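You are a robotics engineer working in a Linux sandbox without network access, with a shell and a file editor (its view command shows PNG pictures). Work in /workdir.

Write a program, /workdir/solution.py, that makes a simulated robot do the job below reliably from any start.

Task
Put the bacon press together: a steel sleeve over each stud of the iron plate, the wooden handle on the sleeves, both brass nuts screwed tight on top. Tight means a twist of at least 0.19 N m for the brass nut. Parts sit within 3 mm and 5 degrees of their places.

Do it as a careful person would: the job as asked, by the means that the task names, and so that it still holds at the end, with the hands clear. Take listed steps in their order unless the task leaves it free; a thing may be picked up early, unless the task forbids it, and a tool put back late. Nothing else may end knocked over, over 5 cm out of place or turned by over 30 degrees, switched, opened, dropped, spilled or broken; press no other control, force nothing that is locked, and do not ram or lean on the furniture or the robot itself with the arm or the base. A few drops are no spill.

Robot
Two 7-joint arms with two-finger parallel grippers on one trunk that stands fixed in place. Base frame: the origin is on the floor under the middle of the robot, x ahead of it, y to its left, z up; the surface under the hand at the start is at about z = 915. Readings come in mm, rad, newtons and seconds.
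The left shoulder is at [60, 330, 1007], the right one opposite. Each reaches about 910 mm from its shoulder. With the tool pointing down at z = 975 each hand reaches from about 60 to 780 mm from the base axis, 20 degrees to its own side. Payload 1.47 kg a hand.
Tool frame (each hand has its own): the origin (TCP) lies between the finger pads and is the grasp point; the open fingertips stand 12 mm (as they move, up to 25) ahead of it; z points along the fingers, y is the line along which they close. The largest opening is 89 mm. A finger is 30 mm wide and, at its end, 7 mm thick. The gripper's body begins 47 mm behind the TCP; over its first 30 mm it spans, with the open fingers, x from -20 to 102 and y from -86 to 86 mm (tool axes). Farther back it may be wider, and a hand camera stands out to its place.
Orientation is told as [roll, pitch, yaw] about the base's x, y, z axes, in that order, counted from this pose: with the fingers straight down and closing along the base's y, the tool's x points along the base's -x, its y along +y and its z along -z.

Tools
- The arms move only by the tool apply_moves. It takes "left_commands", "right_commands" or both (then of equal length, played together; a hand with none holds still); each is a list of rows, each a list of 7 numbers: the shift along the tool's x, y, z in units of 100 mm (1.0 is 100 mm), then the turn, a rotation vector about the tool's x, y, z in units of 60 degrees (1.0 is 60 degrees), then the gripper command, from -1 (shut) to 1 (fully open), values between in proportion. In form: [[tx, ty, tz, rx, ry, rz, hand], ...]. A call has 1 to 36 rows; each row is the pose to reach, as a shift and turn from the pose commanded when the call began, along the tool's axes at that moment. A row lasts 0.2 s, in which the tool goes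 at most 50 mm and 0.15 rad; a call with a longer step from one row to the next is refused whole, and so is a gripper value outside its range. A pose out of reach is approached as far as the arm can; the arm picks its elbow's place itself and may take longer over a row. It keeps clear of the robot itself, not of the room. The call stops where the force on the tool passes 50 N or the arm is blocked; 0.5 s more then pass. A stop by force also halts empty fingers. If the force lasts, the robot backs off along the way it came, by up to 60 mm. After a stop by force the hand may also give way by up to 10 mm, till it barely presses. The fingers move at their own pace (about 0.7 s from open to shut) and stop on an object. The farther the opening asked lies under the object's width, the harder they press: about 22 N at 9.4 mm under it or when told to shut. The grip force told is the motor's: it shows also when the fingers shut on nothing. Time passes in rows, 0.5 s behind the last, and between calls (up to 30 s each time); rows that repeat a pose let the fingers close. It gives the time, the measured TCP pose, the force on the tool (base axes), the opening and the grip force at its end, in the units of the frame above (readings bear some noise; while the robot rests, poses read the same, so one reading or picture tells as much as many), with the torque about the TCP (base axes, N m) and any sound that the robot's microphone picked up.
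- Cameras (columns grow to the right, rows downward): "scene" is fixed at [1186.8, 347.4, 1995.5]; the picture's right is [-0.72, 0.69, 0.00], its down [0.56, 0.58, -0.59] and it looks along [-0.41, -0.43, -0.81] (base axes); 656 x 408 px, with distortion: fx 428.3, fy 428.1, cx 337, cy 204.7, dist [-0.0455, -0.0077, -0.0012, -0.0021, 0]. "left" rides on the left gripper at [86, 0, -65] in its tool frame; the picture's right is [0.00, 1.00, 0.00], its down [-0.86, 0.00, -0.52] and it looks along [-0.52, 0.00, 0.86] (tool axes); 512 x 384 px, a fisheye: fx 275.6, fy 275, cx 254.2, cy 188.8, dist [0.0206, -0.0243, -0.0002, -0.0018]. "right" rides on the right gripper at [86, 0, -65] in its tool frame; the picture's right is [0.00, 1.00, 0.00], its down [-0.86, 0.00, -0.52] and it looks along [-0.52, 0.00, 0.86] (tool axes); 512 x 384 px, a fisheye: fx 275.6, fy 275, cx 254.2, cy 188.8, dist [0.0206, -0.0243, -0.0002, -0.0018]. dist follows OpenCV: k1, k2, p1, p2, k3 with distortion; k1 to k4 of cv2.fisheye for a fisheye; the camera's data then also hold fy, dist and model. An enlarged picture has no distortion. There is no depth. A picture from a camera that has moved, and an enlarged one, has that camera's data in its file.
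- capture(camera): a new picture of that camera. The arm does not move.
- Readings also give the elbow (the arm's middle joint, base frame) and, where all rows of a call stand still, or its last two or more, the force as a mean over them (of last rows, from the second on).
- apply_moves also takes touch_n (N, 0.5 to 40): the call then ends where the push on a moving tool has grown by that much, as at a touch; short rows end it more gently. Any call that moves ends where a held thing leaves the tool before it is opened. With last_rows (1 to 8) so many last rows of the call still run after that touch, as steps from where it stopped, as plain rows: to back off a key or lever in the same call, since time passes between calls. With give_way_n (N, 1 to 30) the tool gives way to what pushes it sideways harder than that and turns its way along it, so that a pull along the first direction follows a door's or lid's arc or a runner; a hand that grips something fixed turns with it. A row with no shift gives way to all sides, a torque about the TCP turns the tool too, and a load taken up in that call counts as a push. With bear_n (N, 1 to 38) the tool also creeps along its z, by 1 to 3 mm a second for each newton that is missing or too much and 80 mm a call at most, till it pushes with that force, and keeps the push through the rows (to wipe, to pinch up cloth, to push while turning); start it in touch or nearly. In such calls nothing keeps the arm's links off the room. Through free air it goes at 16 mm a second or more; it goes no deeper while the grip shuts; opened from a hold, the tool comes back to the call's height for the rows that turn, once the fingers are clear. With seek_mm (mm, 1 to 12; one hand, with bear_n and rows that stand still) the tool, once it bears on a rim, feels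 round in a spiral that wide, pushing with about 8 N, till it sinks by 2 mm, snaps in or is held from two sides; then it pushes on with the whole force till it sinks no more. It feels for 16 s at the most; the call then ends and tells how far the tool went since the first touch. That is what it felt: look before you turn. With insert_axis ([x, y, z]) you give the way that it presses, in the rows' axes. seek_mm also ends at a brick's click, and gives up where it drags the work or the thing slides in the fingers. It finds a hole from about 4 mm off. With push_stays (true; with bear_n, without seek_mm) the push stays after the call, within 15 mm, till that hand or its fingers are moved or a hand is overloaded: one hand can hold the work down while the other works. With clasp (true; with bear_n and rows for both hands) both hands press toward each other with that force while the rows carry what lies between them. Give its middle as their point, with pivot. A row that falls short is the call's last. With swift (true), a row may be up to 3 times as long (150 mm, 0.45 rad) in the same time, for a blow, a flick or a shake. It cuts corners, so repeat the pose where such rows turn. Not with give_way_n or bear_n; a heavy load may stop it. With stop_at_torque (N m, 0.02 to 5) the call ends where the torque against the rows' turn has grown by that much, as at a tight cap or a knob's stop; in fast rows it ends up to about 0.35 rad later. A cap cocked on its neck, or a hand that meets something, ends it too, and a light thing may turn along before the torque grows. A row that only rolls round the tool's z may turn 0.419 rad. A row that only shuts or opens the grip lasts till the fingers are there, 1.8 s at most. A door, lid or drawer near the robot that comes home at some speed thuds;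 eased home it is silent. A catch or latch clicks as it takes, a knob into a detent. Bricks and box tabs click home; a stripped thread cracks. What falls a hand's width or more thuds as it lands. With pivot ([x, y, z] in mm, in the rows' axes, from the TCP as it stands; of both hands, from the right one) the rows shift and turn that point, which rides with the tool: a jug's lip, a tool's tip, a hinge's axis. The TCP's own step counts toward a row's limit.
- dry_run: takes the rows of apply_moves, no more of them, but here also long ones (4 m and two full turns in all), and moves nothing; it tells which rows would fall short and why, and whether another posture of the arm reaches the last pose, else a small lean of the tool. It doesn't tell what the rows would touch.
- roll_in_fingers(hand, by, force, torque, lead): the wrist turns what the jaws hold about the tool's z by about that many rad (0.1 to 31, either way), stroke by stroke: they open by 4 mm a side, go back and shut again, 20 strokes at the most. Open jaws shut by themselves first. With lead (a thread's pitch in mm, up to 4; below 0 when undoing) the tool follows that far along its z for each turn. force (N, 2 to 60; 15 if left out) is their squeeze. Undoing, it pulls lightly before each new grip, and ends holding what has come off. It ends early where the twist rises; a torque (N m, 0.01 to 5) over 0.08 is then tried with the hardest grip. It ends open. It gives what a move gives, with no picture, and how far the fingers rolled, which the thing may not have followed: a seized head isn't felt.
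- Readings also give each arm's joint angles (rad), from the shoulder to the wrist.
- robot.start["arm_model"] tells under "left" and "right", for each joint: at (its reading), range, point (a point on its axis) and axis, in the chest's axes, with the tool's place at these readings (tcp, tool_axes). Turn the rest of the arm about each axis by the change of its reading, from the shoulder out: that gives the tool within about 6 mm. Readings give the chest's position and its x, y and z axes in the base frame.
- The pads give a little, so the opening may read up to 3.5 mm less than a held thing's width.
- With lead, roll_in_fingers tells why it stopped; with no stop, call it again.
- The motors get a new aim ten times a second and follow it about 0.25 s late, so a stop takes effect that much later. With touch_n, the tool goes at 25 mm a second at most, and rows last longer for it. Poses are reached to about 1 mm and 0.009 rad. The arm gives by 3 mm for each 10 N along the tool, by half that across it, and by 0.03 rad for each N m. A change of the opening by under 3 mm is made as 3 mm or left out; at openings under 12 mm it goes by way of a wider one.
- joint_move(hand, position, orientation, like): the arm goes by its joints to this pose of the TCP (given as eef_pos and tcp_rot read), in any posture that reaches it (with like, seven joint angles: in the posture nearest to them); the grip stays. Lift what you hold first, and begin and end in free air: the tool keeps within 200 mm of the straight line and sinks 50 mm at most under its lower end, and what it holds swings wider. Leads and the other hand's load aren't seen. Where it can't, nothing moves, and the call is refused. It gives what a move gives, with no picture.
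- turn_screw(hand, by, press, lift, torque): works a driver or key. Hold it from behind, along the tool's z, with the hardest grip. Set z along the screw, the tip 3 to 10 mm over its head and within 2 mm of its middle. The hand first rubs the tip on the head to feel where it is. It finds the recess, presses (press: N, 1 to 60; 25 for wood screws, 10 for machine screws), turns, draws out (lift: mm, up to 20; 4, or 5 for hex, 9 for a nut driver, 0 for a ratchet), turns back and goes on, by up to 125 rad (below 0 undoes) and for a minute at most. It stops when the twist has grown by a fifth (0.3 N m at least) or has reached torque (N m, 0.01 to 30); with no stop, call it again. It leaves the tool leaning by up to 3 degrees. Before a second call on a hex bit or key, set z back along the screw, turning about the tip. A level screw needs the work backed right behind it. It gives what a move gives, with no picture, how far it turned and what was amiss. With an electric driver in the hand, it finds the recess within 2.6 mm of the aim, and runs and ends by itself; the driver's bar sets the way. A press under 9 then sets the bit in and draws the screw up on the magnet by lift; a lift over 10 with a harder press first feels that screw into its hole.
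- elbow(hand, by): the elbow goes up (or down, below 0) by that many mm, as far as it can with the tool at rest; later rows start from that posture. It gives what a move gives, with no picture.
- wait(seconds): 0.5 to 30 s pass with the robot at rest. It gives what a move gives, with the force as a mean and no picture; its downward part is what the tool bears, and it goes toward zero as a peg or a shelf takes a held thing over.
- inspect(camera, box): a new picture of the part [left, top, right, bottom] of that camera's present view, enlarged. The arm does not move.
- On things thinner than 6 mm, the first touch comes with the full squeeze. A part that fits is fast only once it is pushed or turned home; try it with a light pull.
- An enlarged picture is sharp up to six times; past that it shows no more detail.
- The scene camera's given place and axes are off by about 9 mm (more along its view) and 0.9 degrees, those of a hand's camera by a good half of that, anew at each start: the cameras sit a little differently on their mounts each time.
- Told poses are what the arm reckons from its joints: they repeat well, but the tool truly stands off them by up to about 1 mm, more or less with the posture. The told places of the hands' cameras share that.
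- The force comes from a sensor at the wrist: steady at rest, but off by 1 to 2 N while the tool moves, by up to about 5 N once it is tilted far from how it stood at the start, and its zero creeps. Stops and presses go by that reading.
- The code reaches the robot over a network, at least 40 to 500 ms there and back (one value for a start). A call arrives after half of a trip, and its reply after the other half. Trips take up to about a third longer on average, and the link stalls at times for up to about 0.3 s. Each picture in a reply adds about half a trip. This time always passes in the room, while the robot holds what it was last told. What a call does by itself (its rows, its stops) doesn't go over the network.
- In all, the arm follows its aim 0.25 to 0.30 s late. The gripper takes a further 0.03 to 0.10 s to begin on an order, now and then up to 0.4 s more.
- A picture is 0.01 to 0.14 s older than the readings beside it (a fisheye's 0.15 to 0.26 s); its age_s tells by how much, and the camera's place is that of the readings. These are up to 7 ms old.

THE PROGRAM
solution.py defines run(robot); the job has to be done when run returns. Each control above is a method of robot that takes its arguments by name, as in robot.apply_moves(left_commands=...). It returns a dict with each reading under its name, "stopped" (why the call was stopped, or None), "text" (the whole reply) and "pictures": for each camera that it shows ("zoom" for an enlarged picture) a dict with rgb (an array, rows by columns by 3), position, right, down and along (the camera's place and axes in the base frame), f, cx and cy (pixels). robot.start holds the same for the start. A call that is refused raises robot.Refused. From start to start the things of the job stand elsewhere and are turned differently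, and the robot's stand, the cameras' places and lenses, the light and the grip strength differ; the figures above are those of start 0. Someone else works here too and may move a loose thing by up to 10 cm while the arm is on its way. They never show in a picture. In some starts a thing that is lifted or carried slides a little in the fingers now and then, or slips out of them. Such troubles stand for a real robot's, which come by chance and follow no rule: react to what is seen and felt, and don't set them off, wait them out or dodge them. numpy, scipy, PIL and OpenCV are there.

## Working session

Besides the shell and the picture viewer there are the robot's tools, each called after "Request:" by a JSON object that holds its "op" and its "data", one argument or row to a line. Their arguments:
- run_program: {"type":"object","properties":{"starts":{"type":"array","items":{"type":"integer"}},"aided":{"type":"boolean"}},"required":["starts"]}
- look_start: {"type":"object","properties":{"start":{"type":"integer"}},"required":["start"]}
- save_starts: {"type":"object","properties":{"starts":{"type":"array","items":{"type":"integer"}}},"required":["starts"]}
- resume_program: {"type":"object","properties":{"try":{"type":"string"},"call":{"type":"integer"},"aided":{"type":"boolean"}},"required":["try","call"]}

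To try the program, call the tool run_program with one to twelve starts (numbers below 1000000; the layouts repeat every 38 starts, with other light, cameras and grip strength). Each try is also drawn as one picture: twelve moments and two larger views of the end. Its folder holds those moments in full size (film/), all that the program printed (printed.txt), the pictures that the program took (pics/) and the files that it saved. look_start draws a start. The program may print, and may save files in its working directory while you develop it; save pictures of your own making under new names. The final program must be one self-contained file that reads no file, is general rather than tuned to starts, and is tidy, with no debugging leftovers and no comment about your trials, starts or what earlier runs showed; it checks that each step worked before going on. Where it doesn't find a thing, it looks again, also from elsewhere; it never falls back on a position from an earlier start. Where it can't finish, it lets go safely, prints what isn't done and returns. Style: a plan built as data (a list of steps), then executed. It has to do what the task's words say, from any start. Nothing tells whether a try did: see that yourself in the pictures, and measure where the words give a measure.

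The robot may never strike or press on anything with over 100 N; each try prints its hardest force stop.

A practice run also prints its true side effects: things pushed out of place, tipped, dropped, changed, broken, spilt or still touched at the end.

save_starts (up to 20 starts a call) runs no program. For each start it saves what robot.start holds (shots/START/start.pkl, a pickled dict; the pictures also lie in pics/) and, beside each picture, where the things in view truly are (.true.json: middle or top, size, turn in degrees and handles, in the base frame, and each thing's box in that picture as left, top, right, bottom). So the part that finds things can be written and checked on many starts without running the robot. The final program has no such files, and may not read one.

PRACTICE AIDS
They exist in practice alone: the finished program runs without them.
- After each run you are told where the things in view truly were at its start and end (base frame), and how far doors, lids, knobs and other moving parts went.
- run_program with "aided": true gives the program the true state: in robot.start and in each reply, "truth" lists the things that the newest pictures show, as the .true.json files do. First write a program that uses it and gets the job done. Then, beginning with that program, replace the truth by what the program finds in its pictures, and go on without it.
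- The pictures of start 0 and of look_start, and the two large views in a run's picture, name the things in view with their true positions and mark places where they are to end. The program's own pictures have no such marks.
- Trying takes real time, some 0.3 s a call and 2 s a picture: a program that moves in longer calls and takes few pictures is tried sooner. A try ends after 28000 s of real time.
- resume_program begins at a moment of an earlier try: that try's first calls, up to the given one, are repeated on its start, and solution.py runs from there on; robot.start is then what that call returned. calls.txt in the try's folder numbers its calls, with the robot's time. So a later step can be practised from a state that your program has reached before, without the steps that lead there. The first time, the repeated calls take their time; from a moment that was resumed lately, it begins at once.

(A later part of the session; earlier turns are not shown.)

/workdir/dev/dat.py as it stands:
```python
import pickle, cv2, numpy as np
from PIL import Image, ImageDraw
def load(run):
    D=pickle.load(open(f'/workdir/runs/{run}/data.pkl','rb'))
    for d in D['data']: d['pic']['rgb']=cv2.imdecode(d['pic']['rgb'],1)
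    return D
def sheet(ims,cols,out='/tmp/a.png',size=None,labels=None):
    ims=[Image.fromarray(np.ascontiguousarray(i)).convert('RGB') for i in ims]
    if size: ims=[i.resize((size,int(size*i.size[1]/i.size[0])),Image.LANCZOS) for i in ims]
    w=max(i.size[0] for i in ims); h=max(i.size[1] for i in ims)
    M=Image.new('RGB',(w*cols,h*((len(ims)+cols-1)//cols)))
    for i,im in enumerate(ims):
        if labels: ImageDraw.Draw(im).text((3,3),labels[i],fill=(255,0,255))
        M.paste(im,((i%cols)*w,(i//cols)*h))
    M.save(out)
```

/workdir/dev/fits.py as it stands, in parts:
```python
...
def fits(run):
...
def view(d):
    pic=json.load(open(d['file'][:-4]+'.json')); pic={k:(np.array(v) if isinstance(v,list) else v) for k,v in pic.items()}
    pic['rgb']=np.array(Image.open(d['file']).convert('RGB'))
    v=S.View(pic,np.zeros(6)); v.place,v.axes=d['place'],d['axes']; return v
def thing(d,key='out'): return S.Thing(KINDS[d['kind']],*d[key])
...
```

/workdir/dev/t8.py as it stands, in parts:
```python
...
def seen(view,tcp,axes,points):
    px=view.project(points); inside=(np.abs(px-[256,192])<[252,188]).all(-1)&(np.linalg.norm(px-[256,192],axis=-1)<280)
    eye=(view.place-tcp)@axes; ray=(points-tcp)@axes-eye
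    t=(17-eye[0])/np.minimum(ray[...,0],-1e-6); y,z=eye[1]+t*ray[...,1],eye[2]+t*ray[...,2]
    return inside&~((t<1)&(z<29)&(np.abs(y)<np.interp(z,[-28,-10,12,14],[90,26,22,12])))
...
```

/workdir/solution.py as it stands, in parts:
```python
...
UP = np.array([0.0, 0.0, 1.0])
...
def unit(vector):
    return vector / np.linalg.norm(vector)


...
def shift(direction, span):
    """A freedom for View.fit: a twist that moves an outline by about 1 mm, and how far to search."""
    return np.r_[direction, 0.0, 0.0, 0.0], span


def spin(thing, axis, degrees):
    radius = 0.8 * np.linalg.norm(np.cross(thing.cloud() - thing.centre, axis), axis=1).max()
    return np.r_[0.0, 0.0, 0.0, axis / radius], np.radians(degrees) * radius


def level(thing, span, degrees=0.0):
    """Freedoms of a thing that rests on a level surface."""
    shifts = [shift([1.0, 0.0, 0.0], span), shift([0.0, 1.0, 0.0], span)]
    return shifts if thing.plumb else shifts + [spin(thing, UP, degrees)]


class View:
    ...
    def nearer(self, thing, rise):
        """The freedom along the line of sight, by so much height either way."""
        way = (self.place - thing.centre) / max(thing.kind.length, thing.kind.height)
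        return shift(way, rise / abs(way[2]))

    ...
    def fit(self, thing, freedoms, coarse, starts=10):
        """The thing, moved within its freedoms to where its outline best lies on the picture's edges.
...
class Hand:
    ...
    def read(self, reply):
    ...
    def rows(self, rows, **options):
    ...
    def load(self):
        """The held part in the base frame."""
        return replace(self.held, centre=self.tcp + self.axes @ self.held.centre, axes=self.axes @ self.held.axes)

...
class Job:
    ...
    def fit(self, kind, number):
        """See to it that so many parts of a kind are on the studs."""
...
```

```bash
cd /workdir; for d in runs/028_*; do grep 'choose\|gripped\| hold \| slid\|TOUCHED\|seat depth' $d/log.txt | grep -B3 -A2 ' slid' | cut -c1-110 | sed "s/^/${d:14} /" | sed 's/cost.*tool \(\[[^]]*\]\).*/\1/'; done | grep -v '\-\-' | head -120
```

```text
41  318 choose sleeve [   0    0 -150]
41  371  gripped [ 0.64 -0.64  0.  ] 1.46 0.79 in hand [ 1.13 -0.34 23.88]
41  388  hold [-0.09  0.02  0.  ] 1.53 1.46
41  388  slid [-1.21  0.05  1.2 ] [-0.    0.24 -0.  ] 1.69
41  414  seat depth [ 0.2   0.1  -1.08]
41  426 choose sleeve [  0   0 120]
47  484 choose sleeve [   0    0 -135]
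47  528  gripped [ 0.15 -0.59 -0.  ] 1.68 1.05 in hand [ 0.28 -0.43 23.71]
47  543  hold [-0.02 -0.04  0.  ] 1.68 1.68
47  543  slid [-1.   -0.04  0.95] [-0.    0.19  0.  ] 1.81
47  566  seat depth [ 0.39 -0.35 -0.96]
47  576 choose sleeve [  0   0 165]
47  666 choose handle [  0   0 105]
47  692  gripped [-0.22 -0.17 -0.  ] 1.78 1.11 in hand [ 0.17  0.3  19.22]
47  709  hold [-0.09 -0.08  0.  ] 1.84 1.78
47  711  slid [-1.82 -0.1   1.8 ] [-0.   -0.89 -0.  ] 2.02
47  736  seat depth [ 0.5   0.79 -1.35]
47  743 choose nut [   0    0 -135]
49  579 choose handle [ 0  0 89]
49  615  gripped [ 0.31  0.12 -0.  ] 1.43 0.77 in hand [ 0.18 -0.25 19.36]
49  630  hold [-0.04  0.06  0.  ] 1.74 1.43
49  632  slid [-1.6  -0.02  1.72] [-0.   -0.78 -0.  ] 1.86
49  660  seat depth [ 0.19  0.84 -0.79]
49  667 choose nut [  0   0 165]
50  623 choose handle [ 0  0 67]
50  662  gripped [0.39 0.87 0.  ] 1.24 0.68 in hand [ 0.43  0.31 18.56]
50  680  hold [-0.19  0.01  0.  ] 1.32 1.24
50  682  slid [-2.33  0.07  2.68] [ 0.   -1.14 -0.  ] 1.64
50  697  TOUCHED [ 0.03  0.22 -2.27]
50  760  seat depth [ 1.03  0.52 -3.27]
53  319 choose sleeve [   0    0 -150]
53  368  gripped [-0.51  1.22  0.01] 1.62 0.86 in hand [-0.39  0.08 23.13]
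53  384  hold [ 0.02 -0.05 -0.  ] 1.64 1.62
53  384  slid [ 1.46 -0.13 -0.99] [-0.    0.49  0.  ] 1.82
53  416  seat depth [0.49 0.3  1.15]
53  426 choose sleeve [  0  10 165]
53  609 choose nut [  0   0 -90]
53  644  gripped [-0.45 -0.12  0.  ] 1.45 0.49 in hand [-0.18 -0.07 20.49]
53  660  hold [ 0.14 -0.04  0.  ] 1.3 1.45
53  660  slid [ 2.14 -0.2  -1.68] [-0.    0.22  0.  ] 1.65
53  686  seat depth [-0.2   0.69  1.97]
53  694 choose nut [   0   10 -165]
53  722  gripped [-0.14  0.14 -0.02] 1.69 0.95 in hand [-2.05 -0.04 23.25]
53  735  hold [ 0.01 -0.03  0.  ] 1.75 1.69
53  735  slid [ 1.31 -0.08 -1.14] [-0.    0.05  0.  ] 2.07
53  756  seat depth [0.29 0.48 2.09]
54  459 choose sleeve [  0   0 180]
54  494  gripped [-0.02 -0.42  0.  ] 1.74 0.88 in hand [-0.06  0.14 23.31]
54  508  hold [ 0.06 -0.01 -0.  ] 2.01 1.74
54  508  slid [-0.97 -0.01  0.96] [-0.    0.31 -0.  ] 2.13
54  534  seat depth [-0.52 -0.03 -0.96]
54  541 choose sleeve [  0   0 150]
54  629 choose handle [  0   0 132]
54  661  gripped [ 1.31 -0.07 -0.  ] 1.51 0.85 in hand [ 1.01 -0.09 19.37]
54  676  hold [-0.19  0.12  0.  ] 1.44 1.51
54  677  slid [-2.32 -0.01  2.38] [-0.   -1.06 -0.01] 1.69
54  702  seat depth [-0.42  0.63 -1.58]
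54  709 choose nut [   0    0 -165]
55  598 choose handle [ 0  0 72]
55  629  gripped [ 0.11 -0.84  0.  ] 1.71 1.09 in hand [ 0.37 -0.27 18.51]
55  649  hold [-0.03 -0.06  0.  ] 1.68 1.71
55  651  slid [-1.45  0.01  1.53] [-0.  -0.6  0. ] 1.79
55  673  seat depth [ 0.52  0.32 -0.85]
55  682 choose nut [   0    0 -120]
55  750 choose nut [   0    0 -165]
55  788  gripped [-0.25 -0.19  0.  ] 2.07 1.41 in hand [ 0.23 -0.01 20.84]
55  803  hold [ 0.1  -0.01 -0.  ] 2.16 2.07
55  803  slid [ 0.86 -0.03 -0.68] [0.   0.28 0.  ] 2.26
55  817  seat depth [-0.03 -0.41  0.34]
58  686 choose handle [  0  10 108]
58  726  gripped [-0.64 -0.55 -0.11] 1.9 1.4 in hand [-1.97 -0.18 21.  ]
58  743  hold [-0.15 -0.04 -0.03] 1.9 1.9
58  744  slid [-0.67  0.03  0.64] [-0.   -0.05  0.  ] 2.0
58  770  seat depth [ 0.13 -0.35 -0.97]
58  776 choose nut [   0    0 -165]
63  512 choose handle [ 0  0 68]
63  545  gripped [0.37 0.61 0.  ] 1.36 0.76 in hand [-0.24  0.18 19.49]
63  561  hold [-0.31  0.04 -0.  ] 1.45 1.36
63  562  slid [-1.23  0.08  1.4 ] [-0.   -0.01 -0.  ] 1.79
63  589  seat depth [ 0.06 -0.4  -1.39]
63  597 choose nut [   0    0 -105]grep: warning: stray \ before -
```

```bash
cd /workdir; for d in runs/0{16,17,18,19,21,25,26}_*; do grep 'choose\|gripped\| hold \| slid\|TOUCHED\|seat depth' $d/log.txt | grep -B3 -A2 ' slid\|TOUCHED' | cut -c1-110 | sed "s/^/${d:5:3} ${d:14} /" | sed 's/cost.*tool \(\[[^]]*\]\).*/\1/'; done | grep -v -e '--' | head -120; cat runs/0{21,25,26}_*/log.txt | grep 'seat depth' | sed 's/.*\[//; s/\]//' | awk '{print $3}' | sort -n | awk '{a[NR]=$1} END{print NR, a[1],a[2],a[3],a[int(NR*.1)],a[int(NR/2)],a[int(NR*.9)],a[NR-2],a[NR-1],a[NR]}'; diff <(sed -n '/def check_hold/,/def mount/p' src_v26/d_job.py) <(sed -n '/def check_hold/,/def mount/p' src/d_job.py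)
```

```text
018 0  227 choose sleeve cost 0.7 left [551.92 307.21 933.  ] hd -210 lean 0.0 -> [549.21  44.85 944.  ] 124
018 0  257  gripped [-1.62 -1.27  0.  ] 1.59
018 0  271  hold [ 1.02 -0.86  0.  ] 1.48 1.59
018 0  271  slid [ 1.16 -0.83 -0.06] [ 0.    0.35 -0.  ] 1.51
018 0  294  seat depth [ 0.42 -0.09  0.35]
018 0  363 choose sleeve cost 14.4 left [353.87 329.74 924.  ] hd -193 lean -28.0 -> [430.  60. 933.] 150
018 10  211 choose sleeve cost 0.3 left [523.44 124.65 933.  ] hd -240 lean 0.0 -> [473.45  23.72 944.  ] 109
018 10  236  gripped [ 0.91 -0.48  0.  ] 1.38
018 10  251  hold [ 0.41 -0.14  0.  ] 1.44 1.38
018 10  251  slid [-0.54 -0.1   0.78] [ 0.   -0.13 -0.  ] 1.59
018 10  281  seat depth [-0.07  0.57 -0.98]
018 10  346 choose sleeve cost 18.2 left [501.19  37.39 932.  ] hd -131 lean -28.0 -> [370.   0. 933.] 180
018 10  588 choose sleeve cost 0.7 right [337.79 163.14 933.  ] hd -105 lean 0.0 -> [471.43 -65.5  944.  ] -131
018 10  612  gripped [-0.23  0.06  0.  ] 1.71
018 10  624  hold [-1.26 -0.03  0.  ] 1.66 1.71
018 10  625  slid [-0.59  0.02 -0.49] [-0.    0.16  0.  ] 1.73
018 10  652  seat depth [0.17 0.01 0.69]
018 10  713 choose handle cost 0.6 left [455.22 160.95 924.  ] hd 87 lean 0.0 -> [472.63 -21.39 971.  ] 89
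018 10  729  gripped [ 1.7  -0.32  0.  ] 1.26
018 10  741  hold [-0.62 -0.14 -0.  ] 1.51 1.26
018 10  742  slid [-2.21 -0.15  2.07] [-0.   -0.38 -0.  ] 1.88
018 10  768  seat depth [ 1.13  0.95 -2.59]
018 10  818 choose nut cost 0.5 right [ 394.   -239.67  922.5 ] hd -150 lean 0.0 -> [470.67 -65.27 993.  ] -131
018 10  903 choose nut cost 0.5 right [ 393.72 -238.47  922.5 ] hd -150 lean 0.0 -> [472.04 -65.52 993.  ] -131
018 10  925  gripped [-0.44  0.26  0.  ] 1.66
018 10  939  hold [-0.51 -0.01  0.  ] 1.56 1.66
018 10  939  slid [ 0.86  0.   -1.13] [ 0.    0.47 -0.  ] 1.79
018 10  961  seat depth [0.6  0.61 1.22]
018 10 1006 choose nut cost 1.6 right [ 699.13 -171.23  922.5 ] hd -180 lean 10.0 -> [473.32  24.3  993.  ] -151
018 10 1029  gripped [0.15 1.09 0.  ] 1.96
018 10 1043  hold [0.68 0.37 0.12] 1.65 1.96
018 10 1043  slid [ 1.57  0.35 -0.66] [-0.   0.1  0. ] 1.87
018 10 1064  seat depth [0.44 0.25 1.62]
018 8  233 choose sleeve cost 1.1 right [531.77 -26.05 933.  ] hd -135 lean 10.0 -> [634.67 -53.68 944.  ] -142
018 8  260  gripped [-0.36  0.5   0.  ] 1.56
018 8  270  hold [ 0.26 -0.63  0.05] 1.61 1.56
018 8  271  slid [ 0.44 -0.61 -0.29] [ 0.   -0.54 -0.  ] 1.66
018 8  291  seat depth [-0.1   0.22  0.39]
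018 8  353 choose sleeve cost 13.8 left [609.62  72.09 932.  ] hd -105 lean -28.0 -> [430.   0. 933.] -150
019 0  372 choose sleeve cost 0.7 left [552.56 306.47 933.  ] hd -210 lean 0.0 -> [550.12  43.02 944.  ] 124
019 0  395  gripped [-1.13  0.27 -0.01] 1.9 1.26 in hand [-1.09  0.24 23.38]
019 0  410  hold [-0.01  0.04 -0.  ] 1.41 1.9
019 0  410  slid [-0.32 -0.03  0.33] [-0.   0.4  0. ] 1.44 ('TRUE', array([ 0.29, -1.  ,  0.05]), 0, -138.0)
019 0  437  seat depth [0.27 0.2  0.08]
019 0  444 choose handle cost 0.6 left [430.67 185.81 924.  ] hd -235 lean 0.0 -> [561.14  -0.61 971.  ] 104
019 3  610 choose nut cost 0.7 right [ 494.76 -274.71  922.5 ] hd -135 lean 0.0 -> [590.51   0.95 993.  ] -109
019 3  624  gripped [0.03 0.75 0.  ] 1.85 1.37 in hand [ 0.3   0.36 21.03]
019 3  638  hold [-1.63  0.12  0.01] 1.31 1.85
019 3  638  slid [-0.86  0.07 -0.69] [-0.    0.13  0.  ] 1.45 ('TRUE', array([-0.41,  0.64, -0.37]), 0, -64.0)
019 3  652  seat depth [-0.17  0.3   0.46]
019 8  445 choose handle cost 2.0 right [522.6   97.28 924.  ] hd -78 lean 10.0 -> [644.25  -8.28 971.  ] -102
019 8  468  gripped [ 0.44 -0.12  0.08] 1.83 1.28 in hand [-1.12 -0.05 21.27]
019 8  483  hold [0.57 0.16 0.1 ] 1.12 1.83
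019 8  484  slid [-0.56 -0.1   1.52] [ 0.    0.19 -0.  ] 1.69 ('TRUE', array([-0.42,  0.78,  0.33]), 0, -102.0)
019 8  502  seat depth [ 0.25 -0.62  0.26]
019 8  509 choose nut cost 1.2 right [ 568.44 -170.09  922.5 ] hd -150 lean 10.0 -> [634.85 -52.29 993.  ] -142
021 13  250 choose sleeve cost 0.5 left [620.69  62.37 933.  ] hd -240 lean 0.0 -> [525.46  -1.74 944.  ] 112
021 13  273  gripped [-1.27  1.06 -0.  ] 1.47 0.8 in hand [-1.24  1.1  23.78]
021 13  289  hold [ 0.04 -0.03  0.  ] 1.41 1.47
021 13  301  TOUCHED [-0.28  0.23 -1.  ]
021 13  361  seat depth [-0.98  1.73 -1.  ]
021 13  370 choose sleeve cost 1.7 left [489.49 265.55 933.  ] hd -195 lean 10.0 -> [527.94 -91.71 944.  ] 132
021 19  280 choose sleeve cost 0.5 right [581.08   6.71 933.  ] hd -150 lean 0.0 -> [ 545.64 -106.32  944.  ] -156
021 19  303  gripped [-1.29 -0.39  0.  ] 1.68 0.97 in hand [-1.6  -0.28 24.27]
021 19  316  hold [-0.03  0.    0.  ] 1.76 1.68
021 19  324  TOUCHED [-0.66 -0.03 -1.46]
021 19  381  seat depth [-0.46  4.87 -1.26]
021 19  472 choose sleeve cost 13.8 left [368.2  167.73 955.01] hd -177 lean -28.0 -> [400. -30. 933.] 150
021 7  314 choose sleeve cost 0.7 left [513.67 243.4  933.  ] hd -255 lean 0.0 -> [559.9   -6.64 944.  ] 85
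021 7  335  gripped [-0.33 -0.73 -0.  ] 1.8 1.12 in hand [-0.52 -0.39 24.41]
021 7  349  hold [-0.12  1.12  0.  ] 0.29 1.8
021 7  350  slid [-0.29  0.05 11.43] [ 0.   -0.58 -0.  ] 1.62 ('TRUE', array([-1.03,  1.33, -0.31]), 1, -4.0)
021 7  372  seat depth [-0.22 -0.52 -0.34]
021 7  380 choose handle cost 0.7 left [530.6  138.68 924.  ] hd -261 lean 0.0 -> [540.65 -47.32 971.  ] 65
021 7  470 choose handle cost 0.7 left [529.45 138.65 924.  ] hd -261 lean 0.0 -> [540.53 -47.78 971.  ] 64
021 7  490  gripped [-0.46 -0.61  0.  ] 1.71 1.06 in hand [-0.32 -0.42 19.17]
021 7  505  hold [ 1.02 -0.97 -0.  ] 0.53 1.71
021 7  506  slid [-0.42 -0.01  4.4 ] [ 0.    0.06 -0.  ] 1.9 ('TRUE', array([-0.75,  1.38, -0.88]), 0, -115.0)
021 7  524  seat depth [ 0.55 -0.11 -0.56]
021 7  531 choose nut cost 0.5 left [ 357.14 -184.83  922.5 ] hd -255 lean 0.0 -> [521.14 -88.4  993.  ] 124
025 12 1129 choose handle cost 4.7 left [529.16 201.44 924.  ] hd -200 lean 0.0 -> [559.52  71.99 971.  ] 85
025 12 1154  gripped [0.05 0.96 0.  ] 1.48 0.76 in hand [ 0.01  1.14 19.38]
025 12 1170  hold [ 1.17  0.8  -0.  ] 0.56 1.48
025 12 1171  slid [-1.68 -0.03  4.19] [ 0.01 -0.99 -0.  ] 1.4 ('TRUE', array([-1.22,  3.32, -2.02]), 0, 85.0)
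025 12 1194  seat depth [-0.46  0.54 -1.49]
025 12 1201 choose nut cost 1.0 left [672.49 168.01 922.5 ] hd -210 lean 0.0 -> [563.74 116.79 993.  ] 145
025 12 1221  gripped [ 0.36  1.66 -0.  ] 2.06 1.55 in hand [-0.14  1.25 20.11]
025 12 1236  hold [ 0.05 -0.02 -0.  ] 1.87 2.06
025 12 1249  TOUCHED [ 0.   -0.04 -1.71]
025 12 1262  seat depth [-0.9   0.26 -0.41]
025 12 1268 choose nut cost 1.3 right [664.9  -24.02 922.5 ] hd -150 lean 10.0 -> [555.31  27.19 993.  ] -135
025 17  955 choose nut cost 0.5 left [504.63 176.31 922.5 ] hd -120 lean 0.0 -> [525.35  82.93 993.  ] -130
025 17  978  gripped [-1.97 -1.04 -0.01] 2.08 1.43 in hand [-1.76 -0.58 20.17]
025 17  992  hold [0. 0. 0.] 2.1 2.08
025 17 1007  TOUCHED [-0.06 -0.86 -1.58]
025 17 1030  seat depth [-2.66  1.14 -0.38]
025 17 1037 choose nut cost 0.6 right [ 429.42 -212.73  922.5 ] hd -165 lean 0.0 -> [525.    -7.07 993.  ] -150
025 3 1201 choose handle cost 1.8 left [606.8  189.07 924.  ] hd 82 lean 10.0 -> [587.61 -43.62 971.  ] 91
025 3 1226  gripped [-0.63  0.49 -0.11] 1.29 0.68 in hand [-0.88  0.26 20.48]
025 3 1245  hold [0.26 0.84 0.05] 0.78 1.29
025 3 1247  slid [-1.53  0.05  4.38] [ 0.   -0.16 -0.  ] 1.91 ('TRUE', array([ -60.84, -189.72,   86.18]), 0, -98.0)
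025 3 1264  TOUCHED [ 0.23 -0.25 -2.79]
025 3 1280  seat depth [-0.37  0.25 -1.69]
025 3 1289 choose nut cost 0.3 right [ 614.17 -216.75  922.5 ] hd -180 lean 0.0 -> [588.44 -88.62 993.  ] -169
025 5  955 choose sleeve cost 1.2 right [672.41 -66.03 933.  ] hd -165 lean 10.0 -> [ 568.84 -148.31  944.  ] -167
025 5  985  gripped [ 0.2  -0.37  0.04] 1.6 0.91 in hand [-1.57  0.24 24.08]
025 5 1003  hold [0.39 0.08 0.07] 1.15 1.6
025 5 1003  slid [-1.66  0.04  1.81] [-0.    0.17 -0.  ] 1.46 ('TRUE', array([-0.15,  0.66, -0.75]), 0, 128.0)
025 5 1038  seat depth [-0.02 -0.09 -0.77]
025 5 1049 choose handle cost 1.9 left [572.72 110.51 924.  ] hd -258 lean 10.0 -> [ 566.14 -103.39  971.  ] 93
025 7  963 choose handle cost 0.8 left [529.01 137.87 924.  ] hd -261 lean 0.0 -> [539.05 -47.99 971.  ] 65
025 7  983  gripped [ 1.63  0.19 -0.01] 1.09 0.25 in hand [ 1.92  0.64 18.91]
025 7  998  hold [-0.06 -0.32 -0.  ] 1.06 1.09
025 7 1012  TOUCHED [ 0.14 -0.03  0.18]
025 7 1030  seat depth [-0.06 -1.23 -0.12]
025 7 1038 choose nut cost 0.5 left [ 356.52 -186.    922.5 ] hd -255 lean 0.0 -> [519.88 -88.7  993.  ] 125
026 20  889 choose handle cost 0.7 right [529.12  68.8  953.18] hd -56 lean 0.0 -> [608.8  -50.69 971.  ] -91
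026 20  920  gripped [ 1.97  3.12 -0.  ] 0.61 -0.06 in hand [ 1.79  2.03 19.54]
026 20  933  hold [ 1.1  0.1 -0. ] 0.37 1.25
026 20  935  slid [-2.55  1.35  6.2 ] [ 0.01 -2.16  0.  ] 1.16 ('TRUE', array([-0.16,  3.62,  4.13]), 6, -92.0)
137 -3.12 -1.69 -1.49 -0.48 -0.01 0.4 0.88 0.91 3.91
5c5
<         seen = view.fit(part, level(part.kind, 1.0, 0.5), 0.3)
---
>         seen = view.fit(part, level(part, 1.0, 0.5), 0.3)
7,13c7,12
<         if np.linalg.norm(seen.centre - part.centre) > 0.5 or seen.score < 0.75 * part.score:
<             size = max(part.kind.length, part.kind.height)
<             freedoms = [shift(np.cross(across, unit(view.place - part.centre)), 12.0), shift(across, 0.0),
<                         view.nearer(part, 10.0), spin(across, size / 3.0, 25.0)]
<             slid = view.fit(view.fit(part, freedoms, 0.7), [(twist, 0.6) for twist, _ in freedoms], 0.3)
<             note(' slid', (slid.centre - part.centre) @ hand.axes, np.degrees(Rotation.from_matrix(part.axes.T @ slid.axes).as_rotvec()), slid.score, truth(slid))  #D
<             seen = max(seen, slid, key=lambda thing: thing.score)
---
>         freedoms = [shift(np.cross(across, unit(view.place - part.centre)), 12.0), shift(across, 0.0),
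>                     view.nearer(part, 10.0), spin(part, across, 25.0)]
>         slid = view.fit(view.fit(part, freedoms, 0.7), [(twist, 0.6) for twist, _ in freedoms], 0.3)
>         if slid.score > seen.score + 0.1:
>             note(' slid', (slid.centre - part.centre) @ hand.axes, np.degrees(Rotation.from_matrix(part.axes.T @ slid.axes).as_rotvec()), slid.score)  #D
>             seen = slidgrep: runs/016_start1/log.txt: No such file or directory
grep: runs/016_start11/log.txt: No such file or directory
grep: runs/016_start12/log.txt: No such file or directory
grep: runs/016_start15/log.txt: No such file or directory
grep: runs/016_start17/log.txt: No such file or directory
grep: runs/016_start18/log.txt: No such file or directory
grep: runs/016_start21/log.txt: No such file or directory
grep: runs/016_start24/log.txt: No such file or directory
grep: runs/016_start6/log.txt: No such file or directory
grep: runs/016_start7/log.txt: No such file or directory
grep: runs/016_start8/log.txt: No such file or directory
grep: runs/016_start9/log.txt: No such file or directory
```

```bash
cd /workdir; cat > dev/k1.py <<'EOF'
import sys; sys.path.insert(0,'/workdir/dev')
from fits import *
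from solution import *
from multiprocessing import Pool
print=S._print
def work(run):
    out=[]; seen=set()
    for d in fits(run):
        if d['by']!='check_hold' or d['n'] in seen: continue
        seen.add(d['n']); part=thing(d,'guess'); v=view(d)
        # closing direction: level, across the line of sight
        others=[e for e in fits(run) if e['n']==d['n'] and len(e['freedoms'])==4]
        across=others[0]['freedoms'][1][0][:3] if others else unit(np.cross(UP,v.place-part.centre))
        R=[]
        for fr in ([],[v.nearer(part,10.),spin(part,across,25.)]):
            fr=fr+[shift(UP,12.),shift(across,0.)]
            R.append(v.fit(v.fit(part,fr,0.7),[(t,0.6) for t,_ in fr],0.3))
        ax=np.array([np.cross(across,-UP),across,-UP]).T
        out.append(f"{run} {part.kind.name:6s} level {(d['out'][0]-part.centre)@ax} {d['out'][2]:.2f} | down {(R[0].centre-part.centre)@ax} {R[0].score:.2f} | free {(R[1].centre-part.centre)@ax} {R[1].score:.2f} gain {R[1].score-R[0].score:.2f}")
    return out
if __name__=='__main__':
    runs=[r.split('/')[-1] for a in sys.argv[1:] for r in sorted(glob.glob(f'/workdir/runs/{a}*'))]
    with Pool(2) as p:
        for o in p.imap(work,runs): print('\n'.join(o),flush=True)
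EOF
cd /tmp; time python /workdir/dev/k1.py 021 025 026 028 > /tmp/k1.txt; wc -l /tmp/k1.txt; sort -k1,1 /tmp/k1.txt | awk '{g=$NF} g>0.22' | cut -c1-170; echo; python - <<'EOF'
import re
for l in open('/tmp/k1.txt'):
    m=re.search(r'down \[(.*?)\]',l)
    if m and max(abs(float(x)) for x in m[1].split())>0.4: print(l.rstrip()[:170])
EOF
```

```text
0 /tmp/k1.txt
multiprocessing.pool.RemoteTraceback: 
"""
Traceback (most recent call last):
  File "/workdir/dev/k1.py", line 12, in work
    others=[e for e in fits(run) if e['n']==d['n'] and len(e['freedoms'])==4]
                                                           ~^^^^^^^^^^^^
KeyError: 'freedoms'
"""

The above exception was the direct cause of the following exception:

Traceback (most recent call last):
  File "/workdir/dev/k1.py", line 24, in <module>
    for o in p.imap(work,runs): print('\n'.join(o),flush=True)
             ~~~~~~^^^^^^^^^^^
KeyError: 'freedoms'

real	0m0.967s
user	0m0.907s
sys	0m0.172s
```

```bash
cd /tmp; sed -i "s/others=\[e for e in fits(run) if e\['n'\]==d\['n'\] and len(e\['freedoms'\])==4\]/others=0/; s/across=others\[0\]\['freedoms'\]\[1\]\[0\]\[:3\] if others else unit(np.cross(UP,v.place-part.centre))/across=v.axes[:,0]*[1,1,0]; across=unit(across)/" /workdir/dev/k1.py; time python /workdir/dev/k1.py 021 025 026 028 > /tmp/k1.txt; wc -l /tmp/k1.txt; sort -k1,1 /tmp/k1.txt | awk '{g=$NF} g>0.22' | cut -c1-170; echo; python - <<'EOF'
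import re
for l in open('/tmp/k1.txt'):
    m=re.search(r'down \[(.*?)\]',l)
    if m and max(abs(float(x)) for x in m[1].split())>0.4: print(l.rstrip()[:170])
EOF
```

```text
195 /tmp/k1.txt
021_start19 nut    level [-0.03 -0.02  0.  ] 2.17 | down [-0.   -0.02 -0.04] 2.20 | free [ 1.51  0.06 -1.23] 2.60 gain 0.40
021_start19 sleeve level [-0.03 -0.    0.  ] 1.76 | down [-0.    0.   -0.03] 1.77 | free [ 1.82  0.05 -1.21] 2.00 gain 0.23
021_start27 handle level [-0.17 -0.05  0.  ] 1.51 | down [0.   0.01 0.41] 1.55 | free [-2.16 -0.04  2.71] 1.81 gain 0.25
021_start27 nut    level [-0.05 -0.    0.  ] 1.16 | down [-0.  -0.  -0.1] 1.20 | free [ 1.71 -0.09 -1.65] 1.66 gain 0.47
021_start27 nut    level [0.01 0.03 0.  ] 1.38 | down [ 0.    0.02 -0.06] 1.39 | free [ 2.04 -0.21 -1.93] 1.96 gain 0.57
025_start11 handle level [-0.25  0.02  0.  ] 1.36 | down [0.   0.02 0.59] 1.40 | free [-1.8  -0.01  2.15] 1.79 gain 0.39
025_start12 nut    level [ 0.05 -0.02  0.  ] 1.87 | down [-0.   -0.02  0.01] 1.87 | free [ 1.85 -0.03 -1.41] 2.17 gain 0.31
025_start17 nut    level [0. 0. 0.] 2.10 | down [-0.    0.01 -0.  ] 2.10 | free [ 1.77 -0.01 -1.45] 2.39 gain 0.29
025_start5 sleeve level [-0.05  0.01  0.  ] 1.52 | down [-0.    0.01 -0.  ] 1.51 | free [-1.42 -0.07  1.17] 1.76 gain 0.25
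025_start7 handle level [-0.06 -0.32  0.  ] 1.06 | down [ 0.   -0.15  0.34] 1.03 | free [-5.48 -0.31  4.43] 1.79 gain 0.76
025_start7 nut    level [0.06 0.02 0.  ] 1.91 | down [-0.    0.01  0.06] 1.93 | free [-1.18  0.05  1.2 ] 2.20 gain 0.28
025_start9 handle level [-0.17 -0.15  0.  ] 1.40 | down [-0.   -0.19  0.75] 1.64 | free [-1.78 -0.25  2.22] 1.96 gain 0.32
026_start20 handle level [-0.02 -0.27  0.  ] 1.14 | down [ 0.   -0.26 -0.09] 1.14 | free [-6.24 -0.38  6.76] 1.64 gain 0.51
026_start20 handle level [-1.38 -0.61  0.  ] 0.55 | down [-0.    1.3   2.51] 0.83 | free [-4.52  0.43  5.05] 1.68 gain 0.85
026_start20 handle level [1.1  0.11 0.  ] 0.37 | down [0.   1.59 3.24] 0.91 | free [-4.9   1.33  8.68] 1.32 gain 0.41
026_start23 sleeve level [0.03 0.02 0.  ] 1.30 | down [-0.    0.02 -0.01] 1.29 | free [ 1.14  0.04 -1.38] 1.54 gain 0.25
028_start50 handle level [-0.19  0.01  0.  ] 1.32 | down [-0.   -0.02  0.28] 1.35 | free [-2.33  0.08  2.65] 1.64 gain 0.29
028_start53 nut    level [ 0.01 -0.03  0.  ] 1.75 | down [ 0.   -0.03 -0.02] 1.75 | free [ 1.   -0.1  -1.25] 2.07 gain 0.33
028_start53 nut    level [ 0.14 -0.04  0.  ] 1.30 | down [ 0.   -0.03  0.08] 1.27 | free [ 2.15 -0.22 -1.69] 1.65 gain 0.38
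028_start54 handle level [-0.19  0.12  0.  ] 1.44 | down [-0.    0.01  0.14] 1.39 | free [-2.33 -0.01  2.39] 1.70 gain 0.31
028_start63 handle level [-0.31  0.04  0.  ] 1.45 | down [-0.    0.12  0.34] 1.40 | free [-1.25  0.09  1.45] 1.79 gain 0.39

021_start2 handle level [ 0.2  -0.03  0.  ] 1.50 | down [ 0.   -0.01  0.43] 1.53 | free [-2.3  -0.22  2.81] 1.63 gain 0.09
021_start24 sleeve level [0.48 0.01 0.  ] 1.06 | down [-0.   -0.03  1.01] 1.14 | free [-0.14 -0.02  1.42] 1.16 gain 0.02
021_start27 handle level [-0.17 -0.05  0.  ] 1.51 | down [0.   0.01 0.41] 1.55 | free [-2.16 -0.04  2.71] 1.81 gain 0.25
021_start7 sleeve level [-0.12  1.12  0.  ] 0.29 | down [ 0.    0.05 11.27] 1.56 | free [-0.25  0.07 11.37] 1.62 gain 0.06
021_start7 handle level [ 1.01 -0.97  0.  ] 0.53 | down [-0.   -0.02  4.06] 1.84 | free [-0.57  0.02  4.47] 1.90 gain 0.06
025_start11 handle level [-0.25  0.02  0.  ] 1.36 | down [0.   0.02 0.59] 1.40 | free [-1.8  -0.01  2.15] 1.79 gain 0.39
025_start12 handle level [1.17 0.79 0.  ] 0.56 | down [ 0.   -0.07  2.61] 1.32 | free [-1.81  0.01  4.26] 1.40 gain 0.08
025_start15 handle level [-0.05 -0.11  0.  ] 1.36 | down [-0.   -0.18  0.51] 1.48 | free [-1.1   0.01  1.59] 1.68 gain 0.20
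025_start3 handle level [0.26 0.84 0.  ] 0.78 | down [-0.   -0.05  3.84] 1.77 | free [-0.78  0.06  4.57] 1.91 gain 0.14
025_start3 nut    level [-0.45  0.14  0.  ] 1.89 | down [ 0.    0.12 -0.41] 2.10 | free [ 0.62  0.09 -0.94] 2.27 gain 0.16
025_start5 sleeve level [0.39 0.08 0.  ] 1.15 | down [-0.    0.05  0.49] 1.27 | free [-1.38  0.01  2.13] 1.46 gain 0.19
025_start9 handle level [-0.17 -0.15  0.  ] 1.40 | down [-0.   -0.19  0.75] 1.64 | free [-1.78 -0.25  2.22] 1.96 gain 0.32
026_start20 handle level [1.1  0.11 0.  ] 0.37 | down [0.   1.59 3.24] 0.91 | free [-4.9   1.33  8.68] 1.32 gain 0.41
026_start20 handle level [-1.38 -0.61  0.  ] 0.55 | down [-0.    1.3   2.51] 0.83 | free [-4.52  0.43  5.05] 1.68 gain 0.85
026_start22 nut    level [-0.7   0.22  0.  ] 0.39 | down [0.   0.25 3.29] 1.00 | free [-1.54  0.38  4.7 ] 1.11 gain 0.10
real	1m29.643s
user	2m39.143s
sys	0m15.166s
```

```bash
cd /workdir; cat > dev/k2.py <<'EOF'
import sys; sys.path.insert(0,'/workdir/dev')
from fits import *
from solution import *
from multiprocessing import Pool
print=S._print
def work(run):
    out=[]; seen=set(); studs=[]
    for d in fits(run):
        if d['by']=='aim': studs.append(d)
        if d['by']!='check_hold' or d['n'] in seen: continue
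        seen.add(d['n']); part=thing(d,'guess'); v=view(d)
        ss=studs[-(1 if part.kind.round else 2):]
        across=unit(v.axes[:,0]*[1,1,0]); R=[]
        for fr in ([],[v.nearer(part,10.),spin(part,across,25.)]):
            fr=fr+[shift(UP,12.),shift(across,0.)]
            R.append(v.fit(v.fit(part,fr,0.7),[(t,0.6) for t,_ in fr],0.3))
        free_studs=[]
        for s in ss:
            sv=view(s); t=thing(s); free_studs.append(sv.fit(t,level(t,1.5)+[sv.nearer(t,4.)],0.3).centre)
        out.append(dict(run=run,kind=part.kind.name,part=part.centre,down=R[0].centre,free=R[1].centre,sc=[r.score for r in R],across=across,cam=v.place,
            stud=np.mean([s['out'][0] for s in ss],0),fstud=np.mean(free_studs,0),truth=d['truth'],struth=ss[-1]['truth'],side=open(d['file'][:-4]+'.json').read().count('left')))
    return out
if __name__=='__main__':
    runs=[r.split('/')[-1] for a in sys.argv[1:] for r in sorted(glob.glob(f'/workdir/runs/{a}*'))]
    with Pool(2) as p: pickle.dump(sum(p.map(work,runs),[]),open('/tmp/k2.pkl','wb'))
EOF
cd /tmp; time python /workdir/dev/k2.py 021 025 026 028; cat > /workdir/dev/k3.py <<'EOF'
import pickle,numpy as np
np.set_printoptions(precision=2,suppress=True,linewidth=200)
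D=pickle.load(open('/tmp/k2.pkl','rb')); rows=[]
for d in D:
    T=[t for t in d['truth'] if d['kind'] in t['name']]; P=[t for t in d['truth']+d['struth'] if 'plate' in t['name']]
    if not T or not P: continue
    t=np.array(min(T,key=lambda t:np.linalg.norm(t['centre']-d['down']))['centre'])
    if np.linalg.norm(t-d['down'])>6: continue
    p=P[0]; a=np.radians(p['yaw']); u=np.array([np.cos(a),np.sin(a),0])
    s=min([np.array(p['centre'])+k*u for k in((45,-45) if d['kind']!='handle' else (0,))],key=lambda s:np.linalg.norm((s-d['stud'])[:2]))
    ax=np.array([np.cross(d['across'],[0,0,-1]),d['across'],[0,0,-1]]).T
    e=((d['down']-d['stud'])-(t-s))@ax
    rows.append((d['kind'],d['run'],e[0],e[1],((d['free']-d['down'])@ax)[0],((d['down']-t)@ax)[0],((d['stud']-s)@ax)[0],((d['down']-t)@ax)[2],d['fstud'][2]-d['stud'][2],(d['cam']-d['stud'])@ax[:,0],(d['cam']-d['stud'])[2]))
for k in('sleeve','nut','handle'):
    A=np.array([r[2:] for r in rows if r[0]==k]); A=A[np.abs(A[:,2])<4]
    print(k,len(A),'err x mean %.2f sd %.2f | y mean %.2f sd %.2f | d mean %.2f sd %.2f'%(A[:,0].mean(),A[:,0].std(),A[:,1].mean(),A[:,1].std(),A[:,2].mean(),A[:,2].std()),'cam',A[:,7].mean(),A[:,8].mean())
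    for j,n in((0,'net'),(3,'part x'),(4,'stud x'),(5,'part z'),(6,'free stud z')):
        c=np.polyfit(A[:,2],A[:,j],1); print('   ',n,'slope %.2f icpt %.2f resid %.2f'%(*c,(A[:,j]-np.polyval(c,A[:,2])).std()))
for r in sorted(rows,key=lambda r:-np.hypot(r[2],r[3]))[:14]: print(r[:2],np.array(r[2:9]))
EOF
python /workdir/dev/k3.py
```

```text
sleeve 85 err x mean 0.21 sd 0.66 | y mean 0.06 sd 0.57 | d mean -0.12 sd 0.62 cam 58.163989437551926 124.89379568341128
    net slope -0.64 icpt 0.14 resid 0.53
    part x slope -0.80 icpt -0.32 resid 1.18
    stud x slope -0.16 icpt -0.46 resid 1.23
    part z slope 0.23 icpt 0.07 resid 0.46
    free stud z slope 0.87 icpt -0.13 resid 0.69
nut 71 err x mean 0.12 sd 0.60 | y mean -0.06 sd 0.45 | d mean 0.37 sd 0.66 cam 58.98423511870182 111.54316015602893
    net slope -0.48 icpt 0.30 resid 0.51
    part x slope -0.67 icpt 0.20 resid 0.98
    stud x slope -0.20 icpt -0.11 resid 0.98
    part z slope -0.14 icpt 0.21 resid 0.52
    free stud z slope 0.75 icpt -0.28 resid 0.67
handle 34 err x mean 0.23 sd 0.46 | y mean -0.15 sd 0.53 | d mean -1.04 sd 0.69 cam 40.332091071870856 113.50174657945402
    net slope -0.17 icpt 0.05 resid 0.44
    part x slope 0.02 icpt -0.12 resid 1.25
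    stud x slope 0.19 icpt -0.17 resid 1.27
    part z slope 0.01 icpt 0.32 resid 0.28
    free stud z slope 0.63 icpt 0.95 resid 0.68
('handle', '026_start20') [ 4.62 -0.55 -6.24  3.56 -1.05 -4.54  0.87]
('handle', '026_start20') [ 4.05  1.08 -4.52  2.96 -1.09 -0.9   0.57]
('handle', '025_start7') [ 1.87  0.24 -5.48  0.3  -1.58  0.67 -1.09]
('sleeve', '025_start5') [ 1.25  1.19 -1.38  1.34  0.09 -0.82 -0.52]
('sleeve', '028_start50') [ 1.6   0.31 -0.56  1.04 -0.55 -0.46 -0.15]
('sleeve', '021_start8') [-1.61  0.17  0.61  0.54  2.15  0.62  0.42]
('nut', '026_start22') [ 1.61 -0.03 -1.54  0.51 -1.1   3.75  0.52]
('sleeve', '021_start13') [-0.31  1.55  0.7  -2.71 -2.4   0.11 -0.01]
('sleeve', '026_start0') [-1.16  1.06  0.4  -0.15  1.01  0.61 -0.99]
('sleeve', '026_start20') [ 0.68  1.36  0.63 -0.85 -1.54 -0.13  0.74]
('sleeve', '028_start54') [ 1.43  0.52 -0.94  2.02  0.59  0.16 -1.15]
('sleeve', '028_start49') [ 1.51 -0.2  -0.95  1.84  0.33 -0.52 -0.41]
('sleeve', '021_start6') [ 1.21 -0.67 -0.88 -0.81 -2.02 -0.5  -1.57]
('handle', '028_start50') [ 1.22 -0.63 -2.33 -0.98 -2.2   0.14 -0.44]
real	1m49.404s
user	2m58.497s
sys	0m12.116s
```

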